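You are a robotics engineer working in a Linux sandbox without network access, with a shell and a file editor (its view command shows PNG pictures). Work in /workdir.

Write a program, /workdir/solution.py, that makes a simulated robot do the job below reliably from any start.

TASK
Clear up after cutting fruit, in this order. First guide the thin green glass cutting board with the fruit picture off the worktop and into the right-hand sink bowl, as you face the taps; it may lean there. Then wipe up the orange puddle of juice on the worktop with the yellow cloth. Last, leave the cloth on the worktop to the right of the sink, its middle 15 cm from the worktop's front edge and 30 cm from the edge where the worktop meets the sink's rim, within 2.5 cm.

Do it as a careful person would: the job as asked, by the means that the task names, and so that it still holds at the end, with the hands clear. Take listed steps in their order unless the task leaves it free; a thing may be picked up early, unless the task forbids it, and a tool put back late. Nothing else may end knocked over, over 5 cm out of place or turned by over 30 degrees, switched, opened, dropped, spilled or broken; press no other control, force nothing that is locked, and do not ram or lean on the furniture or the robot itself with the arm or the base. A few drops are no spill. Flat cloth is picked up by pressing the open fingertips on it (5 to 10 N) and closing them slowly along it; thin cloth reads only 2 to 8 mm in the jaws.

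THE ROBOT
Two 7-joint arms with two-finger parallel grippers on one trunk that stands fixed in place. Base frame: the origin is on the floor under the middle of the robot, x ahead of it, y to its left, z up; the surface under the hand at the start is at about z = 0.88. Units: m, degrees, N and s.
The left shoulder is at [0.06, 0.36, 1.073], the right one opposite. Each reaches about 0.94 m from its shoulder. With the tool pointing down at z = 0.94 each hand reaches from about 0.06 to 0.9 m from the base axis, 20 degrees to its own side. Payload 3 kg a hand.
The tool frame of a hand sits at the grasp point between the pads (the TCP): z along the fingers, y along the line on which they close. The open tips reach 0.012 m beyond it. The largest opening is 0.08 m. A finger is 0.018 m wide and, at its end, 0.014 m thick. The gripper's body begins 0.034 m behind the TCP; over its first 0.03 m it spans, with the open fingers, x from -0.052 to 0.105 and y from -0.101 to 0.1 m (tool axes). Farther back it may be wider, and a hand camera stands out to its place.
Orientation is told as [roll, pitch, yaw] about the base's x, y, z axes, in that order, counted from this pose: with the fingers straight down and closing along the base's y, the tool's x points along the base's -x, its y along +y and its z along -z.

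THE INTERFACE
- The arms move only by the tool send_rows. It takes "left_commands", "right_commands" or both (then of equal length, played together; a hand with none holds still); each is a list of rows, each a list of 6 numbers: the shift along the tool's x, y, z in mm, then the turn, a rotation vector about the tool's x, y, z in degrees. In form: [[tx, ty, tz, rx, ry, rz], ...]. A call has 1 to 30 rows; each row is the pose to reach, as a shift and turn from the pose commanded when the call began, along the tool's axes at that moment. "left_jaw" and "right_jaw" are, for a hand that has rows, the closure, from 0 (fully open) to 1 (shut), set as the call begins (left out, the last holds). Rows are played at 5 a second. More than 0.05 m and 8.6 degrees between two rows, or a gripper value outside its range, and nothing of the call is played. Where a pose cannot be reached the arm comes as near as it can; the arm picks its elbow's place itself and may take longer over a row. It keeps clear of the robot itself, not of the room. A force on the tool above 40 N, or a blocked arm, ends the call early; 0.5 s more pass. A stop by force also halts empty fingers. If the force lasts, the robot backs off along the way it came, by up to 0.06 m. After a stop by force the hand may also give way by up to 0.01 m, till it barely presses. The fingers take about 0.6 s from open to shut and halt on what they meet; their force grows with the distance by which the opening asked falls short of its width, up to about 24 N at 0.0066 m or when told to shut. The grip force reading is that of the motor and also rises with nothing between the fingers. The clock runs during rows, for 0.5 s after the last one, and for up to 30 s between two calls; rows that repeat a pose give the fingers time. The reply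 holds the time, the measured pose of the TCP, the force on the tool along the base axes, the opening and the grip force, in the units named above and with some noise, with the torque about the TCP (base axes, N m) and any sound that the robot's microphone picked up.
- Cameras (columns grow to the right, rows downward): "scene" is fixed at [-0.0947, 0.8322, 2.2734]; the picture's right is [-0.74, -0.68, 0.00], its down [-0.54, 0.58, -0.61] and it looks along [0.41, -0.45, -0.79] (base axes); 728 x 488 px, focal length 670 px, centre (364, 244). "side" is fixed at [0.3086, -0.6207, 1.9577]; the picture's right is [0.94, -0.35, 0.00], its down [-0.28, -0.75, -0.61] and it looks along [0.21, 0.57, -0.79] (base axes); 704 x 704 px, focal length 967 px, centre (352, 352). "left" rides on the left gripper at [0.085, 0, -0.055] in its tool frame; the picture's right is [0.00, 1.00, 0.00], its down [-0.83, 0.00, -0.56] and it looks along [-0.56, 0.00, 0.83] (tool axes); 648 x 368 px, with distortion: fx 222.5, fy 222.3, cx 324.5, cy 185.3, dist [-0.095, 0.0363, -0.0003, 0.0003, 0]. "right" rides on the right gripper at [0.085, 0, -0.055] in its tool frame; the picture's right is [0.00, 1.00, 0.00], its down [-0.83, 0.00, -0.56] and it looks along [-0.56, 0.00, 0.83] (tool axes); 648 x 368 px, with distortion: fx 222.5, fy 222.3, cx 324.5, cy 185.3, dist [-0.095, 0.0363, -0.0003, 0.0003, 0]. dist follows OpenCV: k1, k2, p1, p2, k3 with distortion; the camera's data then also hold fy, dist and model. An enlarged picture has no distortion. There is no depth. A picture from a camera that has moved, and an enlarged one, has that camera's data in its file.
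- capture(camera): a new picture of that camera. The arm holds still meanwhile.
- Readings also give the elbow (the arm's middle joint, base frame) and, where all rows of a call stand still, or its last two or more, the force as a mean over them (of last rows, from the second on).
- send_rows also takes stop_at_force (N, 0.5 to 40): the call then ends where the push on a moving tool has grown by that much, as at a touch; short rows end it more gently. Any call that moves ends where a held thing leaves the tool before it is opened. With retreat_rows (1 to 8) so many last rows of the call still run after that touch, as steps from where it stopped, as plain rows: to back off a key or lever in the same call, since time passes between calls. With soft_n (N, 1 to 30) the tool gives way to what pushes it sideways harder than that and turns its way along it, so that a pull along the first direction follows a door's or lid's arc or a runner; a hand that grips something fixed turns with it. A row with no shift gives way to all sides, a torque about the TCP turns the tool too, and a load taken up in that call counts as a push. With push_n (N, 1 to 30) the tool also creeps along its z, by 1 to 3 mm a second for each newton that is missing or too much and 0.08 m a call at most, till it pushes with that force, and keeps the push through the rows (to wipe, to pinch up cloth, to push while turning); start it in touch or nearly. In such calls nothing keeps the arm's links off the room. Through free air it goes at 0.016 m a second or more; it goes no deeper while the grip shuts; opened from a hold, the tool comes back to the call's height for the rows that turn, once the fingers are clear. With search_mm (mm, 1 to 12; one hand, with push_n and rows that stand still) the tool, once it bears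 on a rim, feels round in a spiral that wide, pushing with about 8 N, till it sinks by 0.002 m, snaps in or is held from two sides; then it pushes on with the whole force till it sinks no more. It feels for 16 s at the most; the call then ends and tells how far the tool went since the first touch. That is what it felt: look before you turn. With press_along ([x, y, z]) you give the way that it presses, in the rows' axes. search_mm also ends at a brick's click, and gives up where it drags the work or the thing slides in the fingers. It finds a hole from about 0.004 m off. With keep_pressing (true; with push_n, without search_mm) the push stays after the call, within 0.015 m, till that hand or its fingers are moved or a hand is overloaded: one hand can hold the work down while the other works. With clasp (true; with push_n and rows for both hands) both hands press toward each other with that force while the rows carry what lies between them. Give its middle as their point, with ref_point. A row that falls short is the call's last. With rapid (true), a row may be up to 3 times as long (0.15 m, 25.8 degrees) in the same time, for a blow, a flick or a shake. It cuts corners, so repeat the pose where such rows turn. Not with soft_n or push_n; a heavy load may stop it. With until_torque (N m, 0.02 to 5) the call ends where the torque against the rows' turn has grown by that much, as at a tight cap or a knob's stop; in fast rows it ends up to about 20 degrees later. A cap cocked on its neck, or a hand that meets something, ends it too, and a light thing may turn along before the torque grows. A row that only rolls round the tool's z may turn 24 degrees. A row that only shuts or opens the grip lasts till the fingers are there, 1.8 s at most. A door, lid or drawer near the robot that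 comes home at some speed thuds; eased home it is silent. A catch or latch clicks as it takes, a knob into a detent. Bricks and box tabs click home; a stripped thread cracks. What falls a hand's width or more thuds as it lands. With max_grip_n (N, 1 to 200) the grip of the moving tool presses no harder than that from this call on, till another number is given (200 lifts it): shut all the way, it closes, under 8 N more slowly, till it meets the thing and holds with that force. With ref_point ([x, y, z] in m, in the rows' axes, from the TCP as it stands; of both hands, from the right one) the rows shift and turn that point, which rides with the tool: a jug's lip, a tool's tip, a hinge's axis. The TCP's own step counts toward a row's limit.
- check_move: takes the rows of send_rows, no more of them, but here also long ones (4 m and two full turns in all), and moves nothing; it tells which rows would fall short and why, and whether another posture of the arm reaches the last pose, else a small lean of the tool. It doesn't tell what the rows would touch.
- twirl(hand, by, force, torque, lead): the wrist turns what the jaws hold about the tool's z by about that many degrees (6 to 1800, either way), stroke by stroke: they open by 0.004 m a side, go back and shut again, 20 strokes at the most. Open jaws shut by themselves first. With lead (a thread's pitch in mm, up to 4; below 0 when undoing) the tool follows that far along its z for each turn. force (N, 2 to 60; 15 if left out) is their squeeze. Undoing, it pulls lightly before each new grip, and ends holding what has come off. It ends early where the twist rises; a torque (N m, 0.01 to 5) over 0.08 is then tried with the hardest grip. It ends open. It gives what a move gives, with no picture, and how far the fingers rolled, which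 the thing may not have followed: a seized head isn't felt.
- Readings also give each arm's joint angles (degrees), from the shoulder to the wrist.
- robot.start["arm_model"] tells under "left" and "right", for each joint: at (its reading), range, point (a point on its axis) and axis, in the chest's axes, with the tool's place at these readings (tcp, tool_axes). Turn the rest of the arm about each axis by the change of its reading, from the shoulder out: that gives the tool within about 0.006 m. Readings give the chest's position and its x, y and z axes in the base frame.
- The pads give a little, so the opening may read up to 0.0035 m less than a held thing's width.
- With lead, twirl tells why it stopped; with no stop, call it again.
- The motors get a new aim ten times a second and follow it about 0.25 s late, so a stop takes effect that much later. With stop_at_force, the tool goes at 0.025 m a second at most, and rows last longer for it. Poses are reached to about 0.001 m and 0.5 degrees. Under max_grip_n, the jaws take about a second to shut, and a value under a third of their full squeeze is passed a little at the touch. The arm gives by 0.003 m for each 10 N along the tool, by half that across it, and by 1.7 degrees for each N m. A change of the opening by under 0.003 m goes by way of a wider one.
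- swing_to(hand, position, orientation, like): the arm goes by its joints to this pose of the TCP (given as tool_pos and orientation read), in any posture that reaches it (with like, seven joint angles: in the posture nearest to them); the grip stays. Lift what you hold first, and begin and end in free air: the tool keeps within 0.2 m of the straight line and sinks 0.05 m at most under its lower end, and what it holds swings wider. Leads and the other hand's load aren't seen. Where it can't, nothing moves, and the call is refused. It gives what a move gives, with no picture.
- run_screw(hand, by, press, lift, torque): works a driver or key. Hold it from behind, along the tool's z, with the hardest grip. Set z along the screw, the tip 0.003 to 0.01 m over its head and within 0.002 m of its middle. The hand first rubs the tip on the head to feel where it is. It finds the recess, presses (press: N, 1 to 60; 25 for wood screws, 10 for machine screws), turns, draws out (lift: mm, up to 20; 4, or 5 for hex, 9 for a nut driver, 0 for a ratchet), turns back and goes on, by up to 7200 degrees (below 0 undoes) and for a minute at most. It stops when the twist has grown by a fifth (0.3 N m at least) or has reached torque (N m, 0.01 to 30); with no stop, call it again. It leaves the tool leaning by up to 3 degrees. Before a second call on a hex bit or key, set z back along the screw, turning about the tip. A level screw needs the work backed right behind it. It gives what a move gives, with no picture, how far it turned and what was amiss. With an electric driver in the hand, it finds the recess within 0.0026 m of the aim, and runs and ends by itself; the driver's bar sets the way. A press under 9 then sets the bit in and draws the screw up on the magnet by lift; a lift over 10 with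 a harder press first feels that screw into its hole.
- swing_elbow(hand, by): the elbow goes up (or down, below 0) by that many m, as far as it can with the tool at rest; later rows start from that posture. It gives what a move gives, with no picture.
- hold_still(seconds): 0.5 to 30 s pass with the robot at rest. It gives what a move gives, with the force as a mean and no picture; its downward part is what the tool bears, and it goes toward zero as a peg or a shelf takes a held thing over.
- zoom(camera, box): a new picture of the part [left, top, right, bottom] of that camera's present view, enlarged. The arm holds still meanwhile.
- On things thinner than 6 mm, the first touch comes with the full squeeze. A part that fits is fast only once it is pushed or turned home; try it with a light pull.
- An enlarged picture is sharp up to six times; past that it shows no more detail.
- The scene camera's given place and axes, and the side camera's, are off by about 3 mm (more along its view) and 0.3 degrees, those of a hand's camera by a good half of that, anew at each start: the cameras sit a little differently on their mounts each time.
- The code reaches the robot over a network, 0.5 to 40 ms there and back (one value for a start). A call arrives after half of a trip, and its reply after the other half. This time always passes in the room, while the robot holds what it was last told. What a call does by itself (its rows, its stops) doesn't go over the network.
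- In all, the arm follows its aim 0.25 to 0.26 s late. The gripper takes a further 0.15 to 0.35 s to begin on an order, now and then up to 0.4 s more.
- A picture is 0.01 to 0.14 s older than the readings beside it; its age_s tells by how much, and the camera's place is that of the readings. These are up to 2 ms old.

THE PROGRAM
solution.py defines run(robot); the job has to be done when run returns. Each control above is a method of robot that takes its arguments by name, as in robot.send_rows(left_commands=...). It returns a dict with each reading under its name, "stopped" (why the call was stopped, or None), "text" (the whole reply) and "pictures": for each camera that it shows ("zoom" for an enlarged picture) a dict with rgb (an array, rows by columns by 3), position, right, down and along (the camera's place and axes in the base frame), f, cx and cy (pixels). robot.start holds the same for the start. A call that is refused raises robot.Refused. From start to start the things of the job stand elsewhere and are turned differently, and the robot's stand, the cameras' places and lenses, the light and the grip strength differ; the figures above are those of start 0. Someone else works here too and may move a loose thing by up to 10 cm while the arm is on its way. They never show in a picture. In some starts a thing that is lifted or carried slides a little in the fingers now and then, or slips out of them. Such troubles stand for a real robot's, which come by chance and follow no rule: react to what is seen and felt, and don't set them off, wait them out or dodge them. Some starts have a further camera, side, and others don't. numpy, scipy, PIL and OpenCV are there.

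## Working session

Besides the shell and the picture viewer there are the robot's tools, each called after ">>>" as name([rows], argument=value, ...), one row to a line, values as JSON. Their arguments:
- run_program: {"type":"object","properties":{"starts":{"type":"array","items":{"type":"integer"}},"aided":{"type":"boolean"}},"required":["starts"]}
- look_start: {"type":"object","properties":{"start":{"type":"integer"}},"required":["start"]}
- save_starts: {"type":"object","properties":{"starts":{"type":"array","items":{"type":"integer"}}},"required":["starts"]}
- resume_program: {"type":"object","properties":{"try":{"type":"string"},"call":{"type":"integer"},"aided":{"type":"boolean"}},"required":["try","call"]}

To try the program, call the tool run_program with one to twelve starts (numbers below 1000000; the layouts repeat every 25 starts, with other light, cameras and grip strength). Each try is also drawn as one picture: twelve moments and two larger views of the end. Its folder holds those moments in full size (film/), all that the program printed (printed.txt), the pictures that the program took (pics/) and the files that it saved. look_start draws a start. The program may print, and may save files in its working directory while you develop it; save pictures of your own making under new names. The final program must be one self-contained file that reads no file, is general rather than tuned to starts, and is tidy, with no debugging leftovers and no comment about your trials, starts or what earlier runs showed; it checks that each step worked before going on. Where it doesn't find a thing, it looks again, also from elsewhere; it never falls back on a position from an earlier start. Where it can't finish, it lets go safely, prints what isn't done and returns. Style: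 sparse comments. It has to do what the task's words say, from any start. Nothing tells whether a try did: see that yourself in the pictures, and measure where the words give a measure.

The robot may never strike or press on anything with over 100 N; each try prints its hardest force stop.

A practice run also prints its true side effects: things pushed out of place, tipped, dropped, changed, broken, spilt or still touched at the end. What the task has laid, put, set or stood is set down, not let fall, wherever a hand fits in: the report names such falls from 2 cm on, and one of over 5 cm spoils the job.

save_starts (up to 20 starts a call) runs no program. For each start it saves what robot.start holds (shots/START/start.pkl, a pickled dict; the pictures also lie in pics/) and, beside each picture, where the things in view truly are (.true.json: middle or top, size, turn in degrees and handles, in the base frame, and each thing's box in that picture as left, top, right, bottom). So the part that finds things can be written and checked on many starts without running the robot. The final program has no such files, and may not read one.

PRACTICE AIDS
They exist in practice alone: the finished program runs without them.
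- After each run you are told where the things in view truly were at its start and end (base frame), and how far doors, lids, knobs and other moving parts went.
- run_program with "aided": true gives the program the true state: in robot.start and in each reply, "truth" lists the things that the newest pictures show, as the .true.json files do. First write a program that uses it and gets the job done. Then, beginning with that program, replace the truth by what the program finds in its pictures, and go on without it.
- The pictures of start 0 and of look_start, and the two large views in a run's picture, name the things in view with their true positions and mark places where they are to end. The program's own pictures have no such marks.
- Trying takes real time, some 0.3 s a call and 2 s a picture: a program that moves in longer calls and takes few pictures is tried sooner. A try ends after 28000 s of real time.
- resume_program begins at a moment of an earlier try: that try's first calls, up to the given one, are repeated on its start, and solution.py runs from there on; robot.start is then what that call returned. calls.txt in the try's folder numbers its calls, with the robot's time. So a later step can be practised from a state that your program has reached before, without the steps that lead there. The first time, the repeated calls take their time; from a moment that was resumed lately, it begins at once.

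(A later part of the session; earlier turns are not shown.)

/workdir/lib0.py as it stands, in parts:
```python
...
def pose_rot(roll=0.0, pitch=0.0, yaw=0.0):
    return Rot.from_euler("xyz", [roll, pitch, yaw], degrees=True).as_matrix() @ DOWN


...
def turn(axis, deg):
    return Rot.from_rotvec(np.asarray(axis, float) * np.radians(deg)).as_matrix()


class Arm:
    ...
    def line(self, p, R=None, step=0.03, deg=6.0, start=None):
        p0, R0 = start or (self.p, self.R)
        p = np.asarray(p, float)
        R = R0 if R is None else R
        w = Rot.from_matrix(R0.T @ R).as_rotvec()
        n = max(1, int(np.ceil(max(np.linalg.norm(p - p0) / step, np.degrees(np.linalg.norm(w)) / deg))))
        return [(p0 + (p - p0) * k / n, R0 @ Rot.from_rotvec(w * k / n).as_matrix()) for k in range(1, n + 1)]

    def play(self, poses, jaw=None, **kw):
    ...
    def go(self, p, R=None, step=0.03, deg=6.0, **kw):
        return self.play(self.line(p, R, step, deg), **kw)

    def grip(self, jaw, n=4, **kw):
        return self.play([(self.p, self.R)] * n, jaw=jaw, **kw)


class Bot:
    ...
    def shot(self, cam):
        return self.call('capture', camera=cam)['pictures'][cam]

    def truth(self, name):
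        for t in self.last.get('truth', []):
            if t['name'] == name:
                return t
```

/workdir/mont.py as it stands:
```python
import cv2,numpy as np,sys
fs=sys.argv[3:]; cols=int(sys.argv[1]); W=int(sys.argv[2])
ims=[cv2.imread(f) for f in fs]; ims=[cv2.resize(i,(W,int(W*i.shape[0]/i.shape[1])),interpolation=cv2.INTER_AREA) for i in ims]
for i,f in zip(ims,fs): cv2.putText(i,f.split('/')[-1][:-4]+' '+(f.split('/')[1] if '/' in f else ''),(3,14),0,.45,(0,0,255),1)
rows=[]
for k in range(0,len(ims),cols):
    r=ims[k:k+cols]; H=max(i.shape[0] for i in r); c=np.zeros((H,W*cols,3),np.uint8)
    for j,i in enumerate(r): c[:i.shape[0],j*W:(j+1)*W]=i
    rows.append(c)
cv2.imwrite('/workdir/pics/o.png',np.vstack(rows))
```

```bash
cd /workdir && head -4 runs/007_start1/printed.txt; tail -32 runs/007_start1/calls.txt | tr '\n' ';'; F=($(ls runs/007_start1/pics/*.png | grep -v 000_ | tail -15)); python3 mont.py 3 560 ${F[0]} ${F[3]} ${F[4]} ${F[10]} ${F[11]} ${F[12]} ${F[13]} ${F[14]}
```

```text
1 send_r t=83.2 l [0.735, 0.338, 0.9275] [31.8, -0.2, -0.2] [-0.5, -0.6, -6.1] [-0.24, 0.0, 0.0] 0.0038 29.1 []
2 send_r t=84.2 l [0.7351, 0.338, 0.9276] [31.8, 0.1, -0.3] [0.5, 0.1, -6.3] [-0.31, -0.01, -0.02] 0.0038 29.4 ['stopped in row 2 (left hand): the force on the tool changed by as much as was asked; the commanded pose now li']
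    ([0.732, 0.393, 0.839], 0.0, 58, [0.729, 0.95])
0.45829167298093754 0.7339897750815988
48 79.0 s capture;49 81.5 s send_rows;50 83.2 s send_rows;51 84.2 s send_rows;52 84.2 s capture;53 85.2 s send_rows;54 85.2 s capture;55 86.5 s send_rows;56 86.5 s capture;57 87.7 s send_rows;58 87.7 s capture;59 89.9 s send_rows;60 90.0 s capture;61 92.1 s send_rows;62 92.1 s capture;63 94.5 s send_rows;64 94.5 s capture;65 96.5 s send_rows;66 96.5 s capture;67 98.5 s send_rows;68 98.5 s capture;69 100.3 s send_rows;70 100.3 s capture;71 100.4 s capture;72 100.5 s capture;73 102.0 s send_rows;74 102.1 s capture;75 103.3 s send_rows;76 105.8 s send_rows;77 108.4 s hold_still;78 108.4 s capture;79 108.5 s capture;
```

View /workdir/pics/o.png

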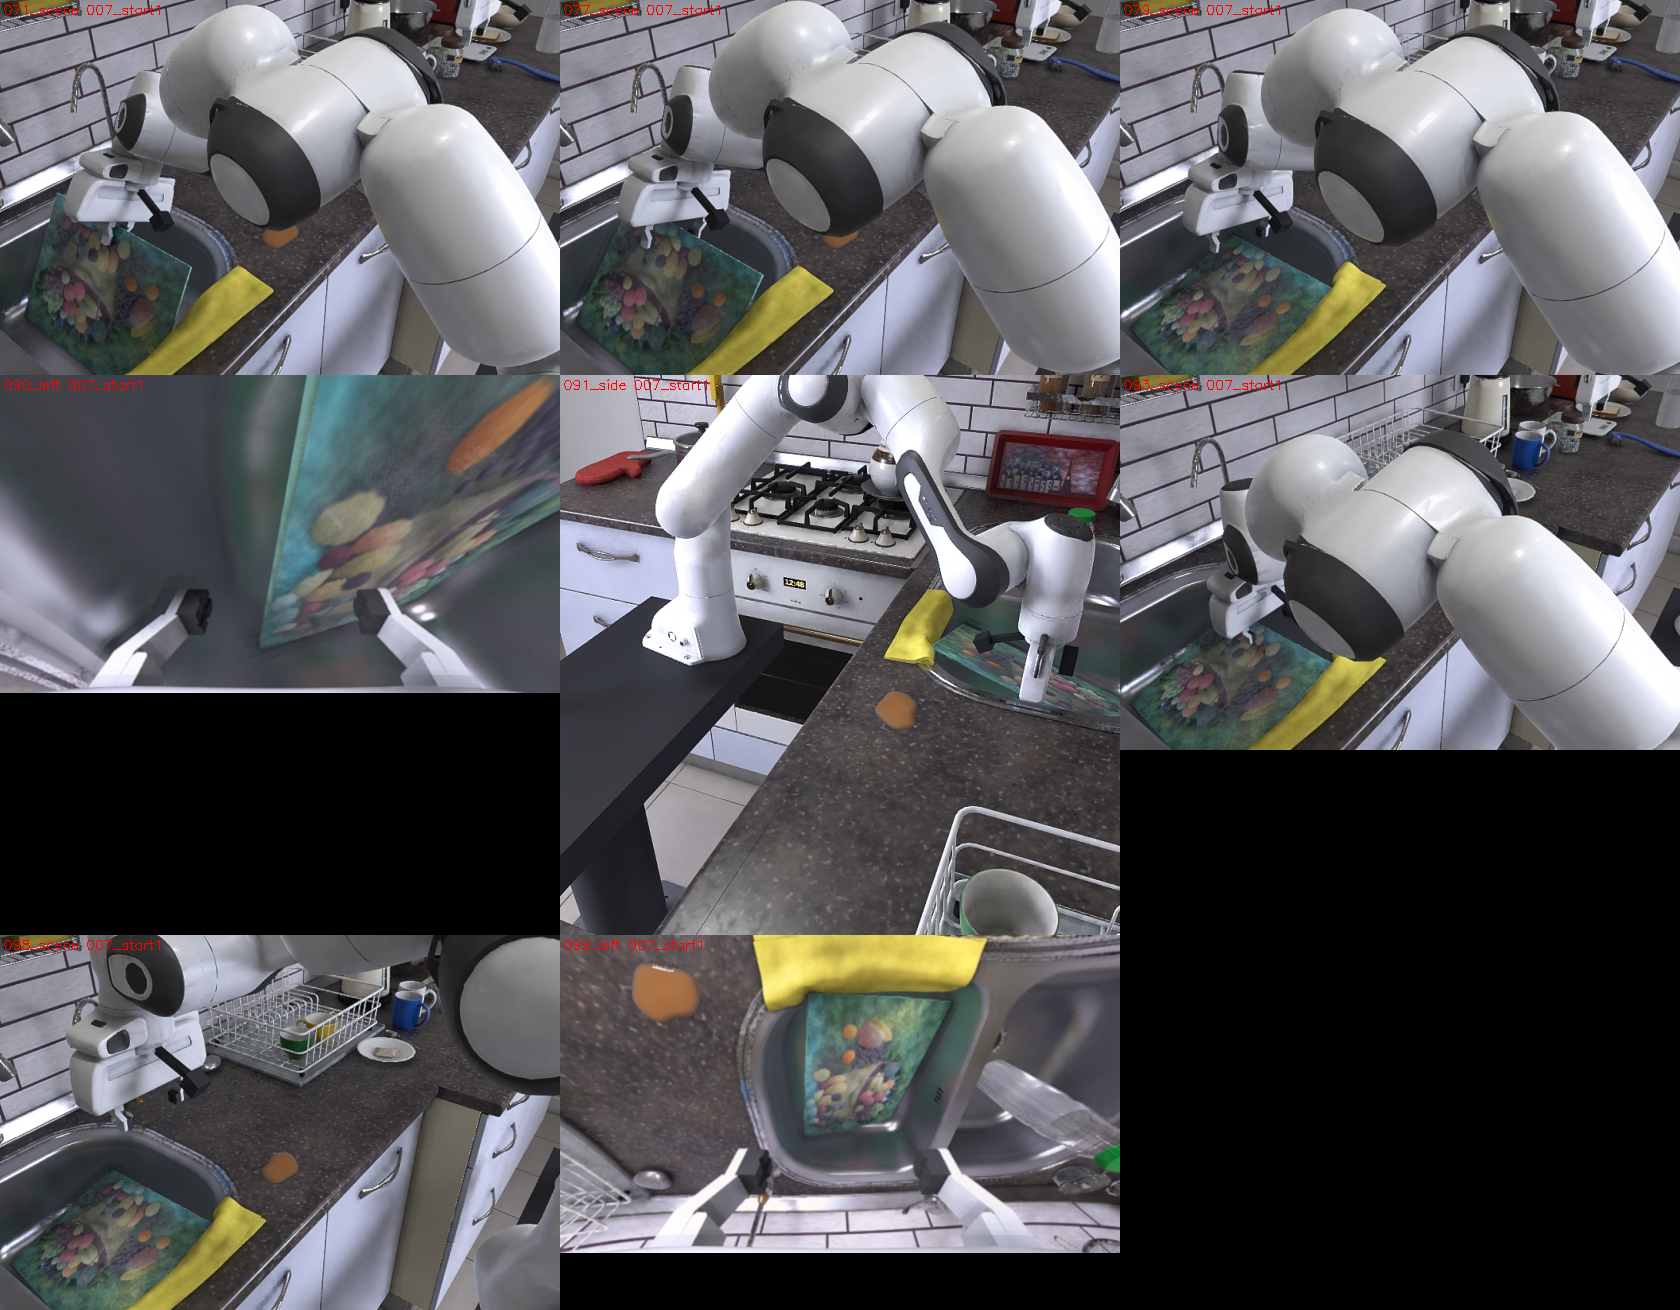

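```bash
cd /workdir
cat > e7.py <<'E'
def run(robot):
    b = Bot(robot)
    L, R = b.left, b.right
    S = np.array(b.truth('right sink bowl')['top'])
    O = S - [0.782, 0.396, 0.727]
    K = lambda x, y, z: np.array([x, y, z]) + O
    def show():
        b.shot('right'); t = b.truth('dish cloth'); print('   ', t and (t['centre'], t['corners'], t['top_z']))
    R.go(K(0.56, 0.0, 1.15), pose_rot(25, 20, 0))
    L.go(K(0.548, 0.39, 0.92), jaw=0)
    L.go(K(0.548, 0.39, 0.88), step=0.004, stop_at_force=3)
    L.grip(0, n=3, push_n=6)
    show()
    L.go(L.p + [-0.038, 0, 0], step=0.004, push_n=6)
    L.go(L.p + [0, 0, 0.15])
    show(); b.shot('left')
    L.go(K(0.512, 0.29, 0.92), jaw=0)
    L.go(K(0.512, 0.29, 0.88), step=0.004, stop_at_force=3)
    L.grip(0, n=3, push_n=8)
    R.go(K(0.56, -0.25, 1.15), pose_rot(35, 20, 0))
    L.go(K(0.53, 0.21, L.p[2]), step=0.008, push_n=8)
    show()
    L.go(K(0.60, 0.12, L.p[2]), step=0.008, push_n=8)
    show()
    R.go(K(0.56, -0.4, 1.15), pose_rot(35, 20, 0))
    L.go(K(0.61, -0.05, L.p[2]), step=0.008, push_n=8)
    show()
    R.go(K(0.45, -0.55, 1.15), pose_rot(35, 0, 0))
    L.go(L.p + [0, 0, 0.05])
    L.go(K(0.55, 0.1, 1.15))
    b.shot('left'); b.shot('scene')
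E
cat lib0.py e7.py > solution.py
```

```text
(no output)
```

>>> run_program(starts=[1], aided=true)

```text
start 1: the program ran to its end; ended at 38 s after 25 calls; force stops 0; side effects: tea saucer was pushed out of place; picture: runs/008_start1/film.png
truly, at the start (base frame, m): glass cutting board middle [0.565, -0.141, 0.882], turned -90.0 degrees; right sink bowl top [0.732, 0.396, 0.727], turned -90.0 degrees; dish cloth middle [0.513, 0.371, 0.882]; sink side worktop top [0.6, -0.12, 0.88], turned -90.0 degrees; teacup middle [0.775, -0.25, 0.939], turned -20.0 degrees; tap spout middle [0.868, 0.523, 1.149], turned to 0.0 degrees (shut 0.0, open -100.0); teacup middle [0.775, -0.355, 0.939], turned 25.0 degrees; tap lever middle [0.876, 0.489, 0.995], turned to -0.0 degrees (shut 0.0, open 25.0)
truly, at the end (base frame, m): glass cutting board middle [0.563, -0.278, 0.882], turned -92.0 degrees; right sink bowl top [0.732, 0.396, 0.727], turned -90.0 degrees; dish cloth middle [0.573, 0.033, 0.881]; sink side worktop top [0.6, -0.12, 0.88], turned -90.0 degrees; tea bag middle [0.608, -0.493, 0.891]; saucer middle [0.608, -0.494, 0.891], turned -89.0 degrees; teaspoon middle [0.604, -0.549, 0.888], turned -18.0 degrees; mug middle [0.635, -0.645, 0.927], turned 170.0 degrees; sugar jar lid middle [0.6, -0.85, 0.987], turned -105.0 degrees; mug middle [0.665, -0.745, 0.927], turned -155.0 degrees; sugar jar middle [0.6, -0.85, 0.934], turned -105.0 degrees; cutlery drawer middle [0.498, -0.666, 0.743], slid to 0.0 (shut 0.0, open 0.4)
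truly, parts that move: tap spout turns from 0 (shut) to -100 (open) degrees: 0 at the start, 0 to 0 on the way, 0 at the end; tap lever turns from 0 (shut) to 25 (open) degrees: -0 at the start, -0 to -0 on the way, -0 at the end; oven temperature dial turns from 0 (shut) to 260 (open) degrees: -0 at the start, -0 to -0 on the way, -0 at the end; tap heat dial turns from -40 (shut) to 40 (open) degrees: 0 at the start, 0 to 0 on the way, 0 at the end; sink cupboard door turns from 0 (shut) to 100 (open) degrees: 0 at the start, 0 to 0 on the way, 0 at the end; back burner knob turns from 0 (shut) to 180 (open) degrees: 0 at the start, 0 to 0 on the way, 0 at the end; right burner knob turns from 0 (shut) to 180 (open) degrees: 0 at the start, 0 to 0 on the way, 0 at the end; filter tap handle turns from 0 (shut) to 90 (open) degrees: 0 at the start, 0 to 0 on the way, 0 at the end
, 0.8979] [0.1, 0.0, 0.0] [0.5, 0.4, 0.8] [0.01, 0.01, 0.02] 0.0801 0.0 ['stopped in row 8 (left hand): the force on the tool changed by as much as was asked; the commanded pose now li']
4 send_r t=7.4 l [0.4985, 0.3895, 0.8973] [0.1, 0.0, 0.0] [-0.5, -0.3, 5.8] [0.05, 0.05, 0.01] 0.0801 0.1 []
    ([0.513, 0.37, 0.882], [[0.551, 0.503, 0.859], [0.48, 0.508, 0.883], [0.469, 0.238, 0.881], [0.551, 0.232, 0.884]], 0.887)
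6 send_r t=10.0 l [0.4611, 0.3898, 0.895] [0.0, -0.1, -0.1] [1.8, -0.2, 5.0] [0.03, 0.0, 0.02] 0.0801 0.0 []
7 send_r t=11.6 l [0.4589, 0.3887, 1.0439] [0.0, -0.1, 0.0] [0.4, -0.7, -0.5] [0.03, 0.05, 0.02] 0.0801 0.0 []
    ([0.476, 0.37, 0.882], [[0.524, 0.504, 0.883], [0.442, 0.508, 0.881], [0.433, 0.238, 0.881], [0.515, 0.233, 0.881]], 0.887)
10 send_r t=13.4 l [0.4606, 0.2904, 0.9164] [0.1, 0.0, 0.0] [-0.8, -0.7, -0.1] [0.01, -0.04, 0.01] 0.0801 0.0 []
11 send_r t=15.6 l [0.4617, 0.2904, 0.8955] [0.0, 0.0, 0.0] [-0.4, 0.3, 1.4] [-0.02, -0.01, -0.01] 0.0801 0.0 ['stopped in row 8 (left hand): the force on the tool changed by as much as was asked; the commanded pose now li']
12 send_r t=16.7 l [0.4617, 0.29, 0.8948] [-0.1, -0.1, 0.0] [-1.9, 1.1, 7.7] [-0.08, 0.07, 0.0] 0.0801 0.1 []
13 send_r t=19.1 r [0.5092, -0.2501, 1.15] [35.2, 19.8, 0.1] [-0.8, 1.1, 0.5] [-0.01, -0.02, 0.0] 0.0799 0.2 []
14 send_r t=21.8 l [0.4799, 0.21, 0.8949] [-0.1, -0.1, 0.0] [-1.0, 1.8, 7.3] [-0.03, 0.03, -0.01] 0.08 0.1 []
    ([0.493, 0.29, 0.882], [[0.534, 0.153, 0.881], [0.537, 0.426, 0.882], [0.455, 0.427, 0.881], [0.452, 0.157, 0.881]], 0.888)
16 send_r t=25.4 l [0.5498, 0.1203, 0.8948] [-0.1, 0.0, -0.1] [-1.1, 1.8, 8.3] [-0.07, 0.04, -0.01] 0.08 0.1 []
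    ([0.562, 0.198, 0.878], [[0.584, 0.303, 0.817], [0.536, 0.335, 0.876], [0.522, 0.068, 0.881], [0.599, 0.073, 0.881]], 0.89)
18 send_r t=27.2 r [0.5099, -0.4008, 1.151] [35.1, 19.8, 0.1] [0.1, 0.2, -0.6] [0.01, -0.03, -0.01] 0.0799 0.0 []
19 send_r t=32.1 l [0.5603, -0.0483, 0.895] [0.0, 0.0, -0.2] [-2.6, 5.9, 8.1] [-0.1, 0.06, -0.12] 0.0794 0.0 []
    ([0.573, 0.032, 0.881], [[0.611, -0.093, 0.881], [0.618, 0.167, 0.881], [0.535, 0.168, 0.881], [0.532, -0.1, 0.881]], 0.889)
21 send_r t=34.9 r [0.4016, -0.5495, 1.1516] [35.1, 0.1, 0.1] [-0.4, -0.5, 0.7] [0.04, -0.01, -0.02] 0.0799 0.1 []
22 send_r t=35.8 l [0.5602, -0.0509, 0.9407] [0.0, 0.0, 0.0] [0.1, 0.0, 0.7] [-0.01, 0.02, -0.01] 0.08 0.1 []
23 send_r t=38.1 l [0.4986, 0.098, 1.1478] [-0.1, -0.1, 0.0] [-0.7, 0.2, 0.0] [-0.04, 0.02, -0.03] 0.08 0.1 []
```

```bash
cd /workdir && python3 mont.py 3 560 $(ls runs/008_start1/pics/*.png | grep -v 000_)
```

```text
(no output)
```

View /workdir/pics/o.png

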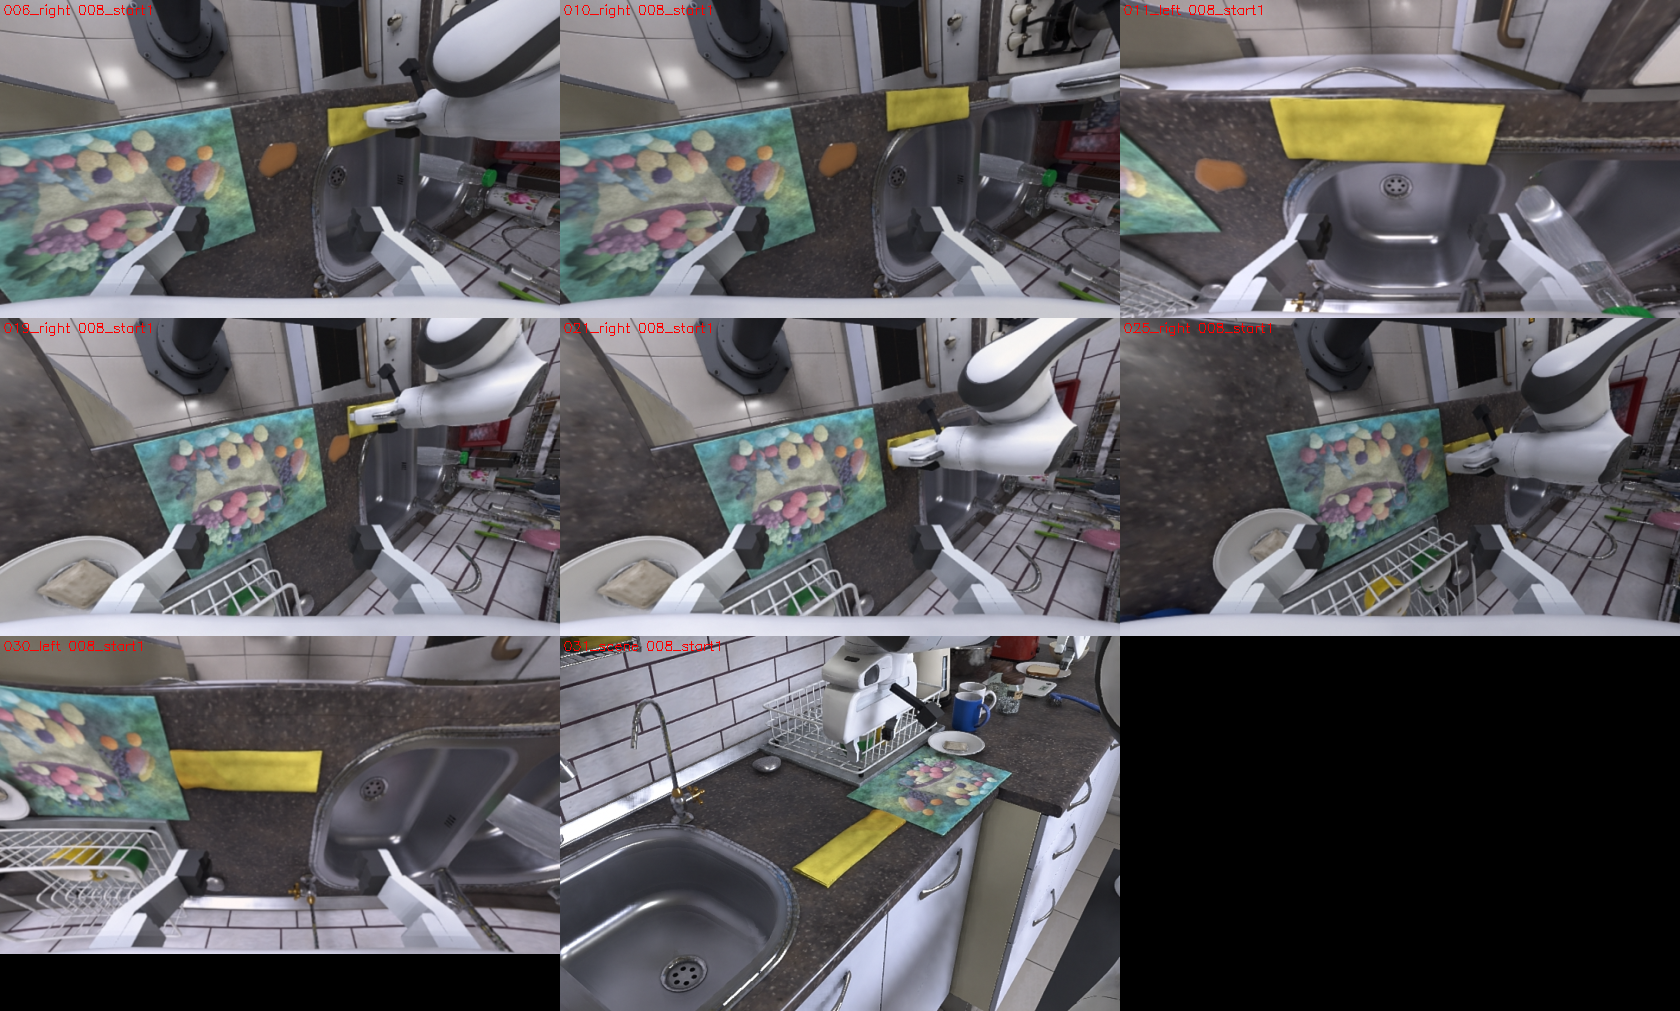

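```bash
cd /workdir
cat > e8.py <<'E'
def run(robot):
    b = Bot(robot)
    L, R = b.left, b.right
    S = np.array(b.truth('right sink bowl')['top'])
    O = S - [0.782, 0.396, 0.727]
    K = lambda x, y, z: np.array([x, y, z]) + O
    def show(cam='scene', name='glass cutting board'):
        b.shot(cam); t = b.truth(name); print('   ', t and {k: v for k, v in t.items() if k not in ('box', 'name', 'size')})
    def slide(A, p, path, n):
        A.go([p[0], p[1], 0.915], pose_rot(), jaw=0)
        A.go([p[0], p[1], 0.88], step=0.004, stop_at_force=3)
        A.grip(0, n=3, push_n=n)
        for q in path:
            A.go([q[0], q[1], A.p[2]], step=0.008, push_n=n)
        A.go(A.p + [0, 0, 0.04])
    L.go(K(0.62, 0.22, 1.16), pose_rot(0, 15, 0)); b.shot('left')
    R.go(K(0.62, -0.14, 1.16), pose_rot(0, 15, 0)); show('right')
    slide(L, K(0.548, 0.39, 0), [K(0.51, 0.39, 0)], 6)
    L.go(K(0.58, 0.33, 1.12), pose_rot(0, 15, 0)); b.shot('left')
    B = np.array(b.truth('glass cutting board')['centre'])
    slide(R, B + [0.03, 0, 0], [[O[0] + 0.48 + 0.126 - 0.058 + 0.03, B[1]]], 10)
    R.go(K(0.54, -0.14, 1.16), pose_rot(0, 15, 0)); show('right')
    B = np.array(b.truth('glass cutting board')['centre'])
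    R.go([0.45, -0.52, 1.12], pose_rot(25, 0, 0))
    G = turn([0, 1, 0], -90) @ pose_rot(0, 0, -90)
    edge = B[0] - 0.126
    L.go([0.42, 0.1, 1.08], pose_rot(0, 0, -90))
    L.go([edge - 0.04, B[1], 1.0], G, jaw=0.4)
    L.go([edge - 0.04, B[1], 0.882], G)
    show('right')
    L.go([edge + 0.028, B[1], 0.882], G, step=0.005, stop_at_force=5)
    L.grip(1.0, n=6)
    ln = 0.252 - 0.028
    far0 = edge + 0.252
    ps = []
    for a in np.arange(3, 90.1, 3):
        fx = far0 + (O[0] + 0.48 + 0.10 - far0) * (a / 90) ** 2
        r = np.radians(a)
        ps.append((np.array([fx - ln * np.cos(r), B[1], 0.882 + ln * np.sin(r) - 0.001 * a / 90]), turn([0, 1, 0], a) @ G))
    L.play(ps)
    L.go(L.p + [0, 0, 0.024], step=0.005)
    show('right')
    z = L.p[2]
    L.go(K(0.61, 0.0, z), pose_rot(0, 0, -70), step=0.02, deg=4)
    L.go(K(0.67, 0.25, z), pose_rot(0, 0, 0), step=0.02, deg=4)
    L.go(K(0.68, 0.307, z), pose_rot(0, 0, 15), step=0.02, deg=4)
    L.go(K(0.778, 0.335, z), step=0.01)
    R.go(K(0.60, -0.15, 1.12), pose_rot(35, 0, 0))
    show('right')
    L.go(K(0.782, 0.34, 1.03), step=0.01)
    L.go(K(0.783, 0.345, 1.0), pose_rot(), step=0.005, deg=2)
    def held(yb, zb, a):
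        r = np.radians(a)
        return K(0.783, yb - ln * np.sin(r), zb + ln * np.cos(r)), pose_rot(a, 0, 0)
    L.play([held(0.345 + ln * np.sin(np.radians(a)), 0.776 - a * 0.001, a) for a in range(2, 21, 2)])
    L.go(L.p + [0, 0, -0.04], step=0.003, stop_at_force=3)
    show('right')
    zb = L.p[2] - ln * np.cos(np.radians(20)); yb = L.p[1] + ln * np.sin(np.radians(20))
    L.play([held(yb + (a - 20) * 0.003, zb, a) for a in range(22, 33, 2)])
    for i in range(4):
        L.go(L.p + [0, 0.02, 0], step=0.004, stop_at_force=5)
        L.grip(1.0, n=4)
        show('right')
E
cat lib0.py e8.py > solution.py
```

```text
(no output)
```

>>> run_program(starts=[4], aided=true)

```text
start 4: the program crashed; ended at 75 s after 40 calls; force stops 0; side effects: glass board is still touched; yellow cloth was laid on the spill, not wiped over it; picture: runs/009_start4/film.png
truly, at the start (base frame, m): glass cutting board middle [0.565, -0.191, 0.882], turned -90.0 degrees; right sink bowl top [0.732, 0.346, 0.727], turned -90.0 degrees; dish cloth middle [0.513, 0.321, 0.882]; sink side worktop top [0.6, -0.17, 0.88], turned -90.0 degrees; teacup middle [0.775, -0.3, 0.939], turned -20.0 degrees; tap lever middle [0.876, 0.439, 0.995], turned to -0.0 degrees (shut 0.0, open 25.0); tap spout middle [0.868, 0.473, 1.149], turned to 0.0 degrees (shut 0.0, open -100.0); teacup middle [0.775, -0.405, 0.939], turned 25.0 degrees; tap heat dial middle [0.894, 0.473, 0.976], turned to 0.0 degrees (shut -40.0, open 40.0); steel wool pad middle [0.937, -0.153, 0.893]; filter tap handle middle [0.917, 0.091, 0.925], turned to 0.0 degrees (shut 0.0, open 90.0); green bottle lid middle [0.745, 0.697, 0.996], turned -90.0 degrees; dish rack middle [0.858,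 -0.43, 0.946], turned -90.0 degrees; tea bag middle [0.608, -0.485, 0.891]; saucer middle [0.608, -0.485, 0.89], turned -90.0 degrees
truly, at the end (base frame, m): glass cutting board middle [0.731, 0.33, 0.851], turned 0.0 degrees; right sink bowl top [0.732, 0.346, 0.727], turned -90.0 degrees; dish cloth middle [0.475, 0.321, 0.882]; sink side worktop top [0.6, -0.17, 0.88], turned -90.0 degrees; tap lever middle [0.876, 0.439, 0.995], turned to -0.0 degrees (shut 0.0, open 25.0); tap heat dial middle [0.894, 0.473, 0.976], turned to 0.0 degrees (shut -40.0, open 40.0); filter tap handle middle [0.917, 0.091, 0.925], turned to 0.0 degrees (shut 0.0, open 90.0); teacup middle [0.775, -0.3, 0.939], turned -20.0 degrees; tap spout middle [0.868, 0.473, 1.149], turned to 0.0 degrees (shut 0.0, open -100.0); teacup middle [0.775, -0.405, 0.939], turned 25.0 degrees; tea bag middle [0.608, -0.485, 0.891]; saucer middle [0.608, -0.485, 0.89], turned -90.0 degrees; wire basket middle [0.982, 0.302, 1.345], turned -90.0 degrees; sponge middle [0.962, 0.194, 1.262]; green bottle lid middle [0.745, 0.697, 0.996], turned -90.0 degrees; large sponge middle [0.962, 0.398, 1.267]
truly, parts that move: tap lever turns from 0 (shut) to 25 (open) degrees: -0 at the start, -0 to -0 on the way, -0 at the end; tap spout turns from 0 (shut) to -100 (open) degrees: 0 at the start, 0 to 0 on the way, 0 at the end; tap heat dial turns from -40 (shut) to 40 (open) degrees: 0 at the start, 0 to 0 on the way, 0 at the end; filter tap handle turns from 0 (shut) to 90 (open) degrees: 0 at the start, 0 to 0 on the way, 0 at the end; oven temperature dial turns from 0 (shut) to 260 (open) degrees: -0 at the start, -0 to -0 on the way, -0 at the end; sink cupboard door turns from 0 (shut) to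 100 (open) degrees: 0 at the start, 0 to 0 on the way, 0 at the end; pan cupboard door turns from 0 (shut) to 95 (open) degrees: 0 at the start, 0 to 0 on the way, 0 at the end; cutlery drawer slides from 0 (shut) to 400 (open) mm: 0 at the start, 0 to 0 on the way, 0 at the end
end_r t=49.9 l [0.5287, -0.1899, 1.1049] [0.2, -0.2, -90.1] [1.6, 1.5, 2.3] [0.09, -0.52, -0.18] 0.006 22.1 []
27 send_r t=52.3 l [0.5283, -0.1905, 1.1264] [-0.3, 0.1, -89.7] [0.0, 1.0, -8.2] [-0.05, 0.03, -0.01] 0.0038 21.6 []
    {'centre': [0.528, -0.19, 1.026], 'yaw': -90.0, 'tilt': 90, 'foot_top_z': [0.899, 1.153]}
29 send_r t=54.5 l [0.5566, -0.0483, 1.1261] [-0.1, 0.4, -70.1] [-0.1, -0.7, -9.2] [0.04, -0.02, 0.01] 0.0038 21.6 []
30 send_r t=58.6 l [0.6172, 0.2, 1.125] [0.1, 0.4, -0.2] [-0.4, -0.1, -8.1] [0.05, -0.05, -0.01] 0.0038 21.8 []
31 send_r t=59.9 l [0.6286, 0.2589, 1.1259] [0.1, 0.2, 14.9] [0.5, -0.5, -8.4] [0.02, -0.03, -0.06] 0.0038 22.4 []
32 send_r t=62.6 l [0.7271, 0.2868, 1.1256] [0.0, -0.2, 15.3] [1.2, 0.9, -8.6] [-0.02, -0.04, 0.02] 0.0038 22.0 []
33 send_r t=65.6 r [0.5499, -0.2009, 1.111] [35.0, 0.7, 0.1] [0.1, -0.3, -0.1] [0.05, -0.02, 0.01] 0.0802 0.1 []
    {'centre': [0.727, 0.286, 1.025], 'yaw': 15.0, 'tilt': 90, 'foot_top_z': [0.899, 1.151]}
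35 send_r t=68.3 l [0.7297, 0.2908, 1.0268] [0.1, 0.4, 15.2] [0.3, 0.3, -8.8] [0.01, -0.02, 0.0] 0.0038 21.9 []
36 send_r t=70.4 l [0.7301, 0.2953, 0.9966] [0.1, 0.2, 0.3] [0.5, 0.3, -9.0] [0.02, -0.01, 0.0] 0.0038 21.6 []
37 send_r t=73.0 l [0.7295, 0.2968, 0.9628] [19.6, 0.0, 0.0] [-0.2, -0.5, -8.2] [-0.32, 0.04, 0.0] 0.0038 21.7 []
38 send_r t=75.1 l [0.7316, 0.2955, 0.9456] [20.0, 0.0, -0.1] [-0.1, -0.6, -7.9] [-0.22, -0.02, -0.04] 0.0038 22.1 ['stopped in row 8 (left hand): the force on the tool changed by as much as was asked; the commanded pose now li']
    {'centre': [0.731, 0.33, 0.851], 'yaw': 0.0, 'tilt': 70, 'foot_top_z': [0.731, 0.971]}
Traceback (most recent call last):
  File "solution.py", line 161, in run
    L.play([held(yb + (a - 20) * 0.003, zb, a) for a in range(22, 33, 2)])
    ~~~~~~^^^^^^^^^^^^^^^^^^^^^^^^^^^^^^^^^^^^^^^^^^^^^^^^^^^^^^^^^^^^^^^^
  File "solution.py", line 61, in play
    r = self.bot.call("send_rows", **args)
  File "solution.py", line 86, in call
    r = getattr(self.robot, name)(**kw)
Refused: row 1 steps farther than a row can; nothing moved
```

```bash
cd /workdir && sed -n 20,32p runs/009_start4/printed.txt | cut -c1-150; cat > e9.py <<'E'
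def run(robot):
    b = Bot(robot)
    L, R = b.left, b.right
    O = np.array([-0.05, -0.05, 0])
    K = lambda x, y, z: np.array([x, y, z]) + O
    def show(cam='right', name='glass cutting board'):
        b.shot(cam); t = b.truth(name); print('   ', t and {k: v for k, v in t.items() if k not in ('box', 'name', 'size')})
    ln = 0.224
    def held(yb, zb, a):
        r = np.radians(a)
        return K(0.783, yb - ln * np.sin(r), zb + ln * np.cos(r)), pose_rot(a, 0, 0)
    zb = L.p[2] - ln * np.cos(np.radians(20)); yb = L.p[1] - O[1] + ln * np.sin(np.radians(20))
    L.play([held(yb + (a - 20) * 0.003, zb, a) for a in range(22, 33, 2)])
    show()
    for i in range(5):
        L.go(L.p + [0, 0.015, 0], step=0.004, stop_at_force=6)
        L.grip(1.0, n=4)
        show()
E
cat lib0.py e9.py > solution.py
```

```text
22 send_r t=37.7 l [0.3318, -0.1907, 0.8789] [89.9, -0.3, -89.9] [-1.3, 0.7, 0.9] [0.01, 0.02, -0.02] 0.048 0.0 []
    {'centre': [0.501, -0.19, 0.882], 'yaw': -90.0, 'tilt': 0, 'foot_top_z': [0.88, 0.884]}
24 send_r t=41.1 l [0.4009, -0.1892, 0.8796] [89.8, -0.2, -89.9] [-0.8, -0.7, 0.5] [0.03, -0.01, 0.0] 0.048 0.1 []
25 send_r t=43.4 l [0.4007, -0.1893, 0.882] [90.0, 0.0, -89.9] [-1.4, 0.7, 8.0] [0.13, -0.02, -0.03] 0.0039 22.6 []
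26 send_r t=49.9 l [0.5287, -0.1899, 1.1049] [0.2, -0.2, -90.1] [1.6, 1.5, 2.3] [0.09, -0.52, -0.18] 0.006 22.1 []
27 send_r t=52.3 l [0.5283, -0.1905, 1.1264] [-0.3, 0.1, -89.7] [0.0, 1.0, -8.2] [-0.05, 0.03, -0.01] 0.0038 21.6 []
    {'centre': [0.528, -0.19, 1.026], 'yaw': -90.0, 'tilt': 90, 'foot_top_z': [0.899, 1.153]}
29 send_r t=54.5 l [0.5566, -0.0483, 1.1261] [-0.1, 0.4, -70.1] [-0.1, -0.7, -9.2] [0.04, -0.02, 0.01] 0.0038 21.6 []
30 send_r t=58.6 l [0.6172, 0.2, 1.125] [0.1, 0.4, -0.2] [-0.4, -0.1, -8.1] [0.05, -0.05, -0.01] 0.0038 21.8 []
31 send_r t=59.9 l [0.6286, 0.2589, 1.1259] [0.1, 0.2, 14.9] [0.5, -0.5, -8.4] [0.02, -0.03, -0.06] 0.0038 22.4 []
32 send_r t=62.6 l [0.7271, 0.2868, 1.1256] [0.0, -0.2, 15.3] [1.2, 0.9, -8.6] [-0.02, -0.04, 0.02] 0.0038 22.0 []
33 send_r t=65.6 r [0.5499, -0.2009, 1.111] [35.0, 0.7, 0.1] [0.1, -0.3, -0.1] [0.05, -0.02, 0.01] 0.0802 0.1 []
    {'centre': [0.727, 0.286, 1.025], 'yaw': 15.0, 'tilt': 90, 'foot_top_z': [0.899, 1.151]}
```

>>> resume_program(try="runs/009_start4", call=38, aided=true)

```text
start 4: the program ran to its end; ended at 89 s after 17 calls; force stops 0; side effects: glass board is still touched; yellow cloth was laid on the spill, not wiped over it; picture: runs/010_start4/film.png
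truly, at the start (base frame, m): glass cutting board middle [0.565, -0.191, 0.882], turned -90.0 degrees; right sink bowl top [0.732, 0.346, 0.727], turned -90.0 degrees; dish cloth middle [0.513, 0.321, 0.882]; sink side worktop top [0.6, -0.17, 0.88], turned -90.0 degrees; teacup middle [0.775, -0.3, 0.939], turned -20.0 degrees; tap lever middle [0.876, 0.439, 0.995], turned to -0.0 degrees (shut 0.0, open 25.0); tap spout middle [0.868, 0.473, 1.149], turned to 0.0 degrees (shut 0.0, open -100.0); teacup middle [0.775, -0.405, 0.939], turned 25.0 degrees; tap heat dial middle [0.894, 0.473, 0.976], turned to 0.0 degrees (shut -40.0, open 40.0); steel wool pad middle [0.937, -0.153, 0.893]; filter tap handle middle [0.917, 0.091, 0.925], turned to 0.0 degrees (shut 0.0, open 90.0); green bottle lid middle [0.745, 0.697, 0.996], turned -90.0 degrees; dish rack middle [0.858, -0.43, 0.946], turned -90.0 degrees; tea bag middle [0.608, -0.485, 0.891]; saucer middle [0.608, -0.485, 0.89], turned -90.0 degrees
truly, at the end (base frame, m): glass cutting board middle [0.731, 0.367, 0.84], turned 1.0 degrees; right sink bowl top [0.732, 0.346, 0.727], turned -90.0 degrees; dish cloth middle [0.475, 0.321, 0.882]; sink side worktop top [0.6, -0.17, 0.88], turned -90.0 degrees; tap lever middle [0.876, 0.439, 0.995], turned to -0.0 degrees (shut 0.0, open 25.0); tap heat dial middle [0.894, 0.473, 0.976], turned to 0.0 degrees (shut -40.0, open 40.0); filter tap handle middle [0.917, 0.091, 0.925], turned to 0.0 degrees (shut 0.0, open 90.0); teacup middle [0.775, -0.3, 0.939], turned -20.0 degrees; tap spout middle [0.868, 0.473, 1.149], turned to 0.0 degrees (shut 0.0, open -100.0); teacup middle [0.775, -0.405, 0.939], turned 25.0 degrees; tea bag middle [0.608, -0.485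, 0.891]; saucer middle [0.608, -0.485, 0.89], turned -90.0 degrees; green bottle lid middle [0.745, 0.697, 0.996], turned -90.0 degrees; glass bottle middle [0.745, 0.697, 0.863], turned -90.0 degrees; wire basket middle [0.982, 0.302, 1.345], turned -90.0 degrees; large sponge middle [0.962, 0.398, 1.267]
truly, parts that move: tap lever turns from 0 (shut) to 25 (open) degrees: -0 at the start, -0 to -0 on the way, -0 at the end; tap spout turns from 0 (shut) to -100 (open) degrees: 0 at the start, 0 to 0 on the way, 0 at the end; tap heat dial turns from -40 (shut) to 40 (open) degrees: 0 at the start, 0 to 0 on the way, 0 at the end; filter tap handle turns from 0 (shut) to 90 (open) degrees: 0 at the start, 0 to 0 on the way, 0 at the end; oven temperature dial turns from 0 (shut) to 260 (open) degrees: -0 at the start, -0 to -0 on the way, -0 at the end; sink cupboard door turns from 0 (shut) to 100 (open) degrees: 0 at the start, 0 to 0 on the way, 0 at the end; pan cupboard door turns from 0 (shut) to 95 (open) degrees: 0 at the start, 0 to 0 on the way, 0 at the end; cutlery drawer slides from 0 (shut) to 400 (open) mm: 0 at the start, 0 to 0 on the way, 0 at the end
1 send_r t=76.3 l [0.7318, 0.2887, 0.9278] [31.8, 0.1, 0.3] [-0.9, -0.1, -6.6] [-0.32, 0.03, 0.11] 0.004 21.8 []
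    {'centre': [0.732, 0.342, 0.84], 'yaw': 1.0, 'tilt': 59, 'foot_top_z': [0.73, 0.95]}
3 send_r t=77.7 l [0.7323, 0.3046, 0.9266] [32.0, 0.0, 0.4] [-0.7, -0.8, -7.3] [-0.24, 0.02, 0.15] 0.0039 21.8 []
4 send_r t=79.1 l [0.7323, 0.3044, 0.9266] [32.0, 0.0, 0.4] [-2.5, 0.4, -7.1] [-0.3, 0.03, 0.23] 0.0039 22.5 []
    {'centre': [0.733, 0.359, 0.839], 'yaw': 1.0, 'tilt': 58, 'foot_top_z': [0.73, 0.948]}
6 send_r t=80.2 l [0.7324, 0.307, 0.9276] [31.8, 0.2, 0.3] [-2.0, 0.1, -6.6] [-0.36, -0.04, 0.09] 0.004 22.5 ['stopped in row 3 (left hand): the force on the tool changed by as much as was asked; the commanded pose now li']
7 send_r t=81.5 l [0.7324, 0.307, 0.9275] [31.8, 0.2, 0.3] [-2.3, -1.0, -6.6] [-0.34, -0.03, 0.1] 0.004 22.5 []
    {'centre': [0.732, 0.36, 0.84], 'yaw': 1.0, 'tilt': 59, 'foot_top_z': [0.729, 0.95]}
9 send_r t=82.8 l [0.7316, 0.3118, 0.9276] [31.9, 0.3, 0.4] [-1.7, 0.2, -5.9] [-0.29, 0.08, 0.16] 0.0039 21.6 ['stopped in row 4 (left hand): the force on the tool changed by as much as was asked; the commanded pose now li']
10 send_r t=84.1 l [0.7314, 0.3118, 0.9275] [31.9, 0.2, 0.3] [-0.8, 0.0, -6.6] [-0.28, 0.08, 0.09] 0.0039 22.0 []
    {'centre': [0.731, 0.366, 0.84], 'yaw': 1.0, 'tilt': 58, 'foot_top_z': [0.73, 0.951]}
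12 send_r t=85.1 l [0.7316, 0.312, 0.9272] [32.0, 0.3, 0.4] [-2.1, -1.0, -5.6] [-0.24, 0.16, 0.22] 0.0039 21.9 ['stopped in row 2 (left hand): the force on the tool changed by as much as was asked; the commanded pose now li']
13 send_r t=86.5 l [0.7316, 0.312, 0.9272] [32.0, 0.3, 0.4] [-2.7, -0.6, -6.1] [-0.22, 0.07, 0.21] 0.0039 22.4 []
    {'centre': [0.731, 0.366, 0.84], 'yaw': 1.0, 'tilt': 58, 'foot_top_z': [0.729, 0.95]}
15 send_r t=87.6 l [0.7316, 0.3131, 0.9278] [31.9, 0.2, 0.3] [-2.5, -1.4, -5.7] [-0.38, 0.11, 0.13] 0.0039 22.1 ['stopped in row 3 (left hand): the force on the tool changed by as much as was asked; the commanded pose now li']
16 send_r t=89.0 l [0.7316, 0.3131, 0.9279] [31.9, 0.2, 0.3] [-2.7, -1.5, -4.6] [-0.33, 0.08, 0.12] 0.0039 21.8 []
    {'centre': [0.731, 0.367, 0.84], 'yaw': 1.0, 'tilt': 58, 'foot_top_z': [0.729, 0.951]}
```

```bash
cd /workdir && tail -18 runs/010_start4/calls.txt | tr '\n' ';'; cat > e10.py <<'E'
def run(robot):
    b = Bot(robot)
    L, R = b.left, b.right
    O = np.array([-0.05, -0.05, 0])
    K = lambda x, y, z: np.array([x, y, z]) + O
    def show(cam='right', name='glass cutting board'):
        b.shot(cam); t = b.truth(name); print('   ', t and {k: v for k, v in t.items() if k not in ('box', 'name', 'size')})
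    ln = 0.224
    zb = L.p[2] - ln * np.cos(np.radians(32)); yb = L.p[1] - O[1] + ln * np.sin(np.radians(32))
    print(yb, zb)
    def rest(a, t, gap, s):
        r = np.radians(a)
        c = K(0.782, yb - s * np.sin(r), zb + s * np.cos(r))
        Rt = pose_rot(t, 0, 0)
        return c + Rt[:, 1] * (gap / 2 - 0.002), Rt
    L.go(*rest(33, 32, 0.02, ln), jaw=0.75, step=0.002)
    show()
    L.go(*rest(36, 30, 0.05, ln), jaw=0.375, step=0.005)
    L.go(*rest(40, 24, 0.08, ln + 0.004), jaw=0.0, step=0.005, deg=2)
    show()
    for a, t, s in ((44, 17, 0.235), (48, 10, 0.242), (52, 4, 0.246), (55, 0, 0.248), (58, 0, 0.248), (60, 0, 0.248)):
        L.play(L.line(*rest(a, t, 0.08, s), step=0.004, deg=1.5) + [rest(a, t, 0.08, s)] * 3)
        show()
    b.shot('left')
E
cat lib0.py e10.py > solution.py
```

```text
38 74.6 s send_rows;39 76.3 s send_rows;40 76.4 s capture;41 77.7 s send_rows;42 79.1 s send_rows;43 79.1 s capture;44 80.2 s send_rows;45 81.5 s send_rows;46 81.5 s capture;47 82.8 s send_rows;48 84.1 s send_rows;49 84.2 s capture;50 85.1 s send_rows;51 86.5 s send_rows;52 86.5 s capture;53 87.6 s send_rows;54 89.0 s send_rows;55 89.0 s capture;
```

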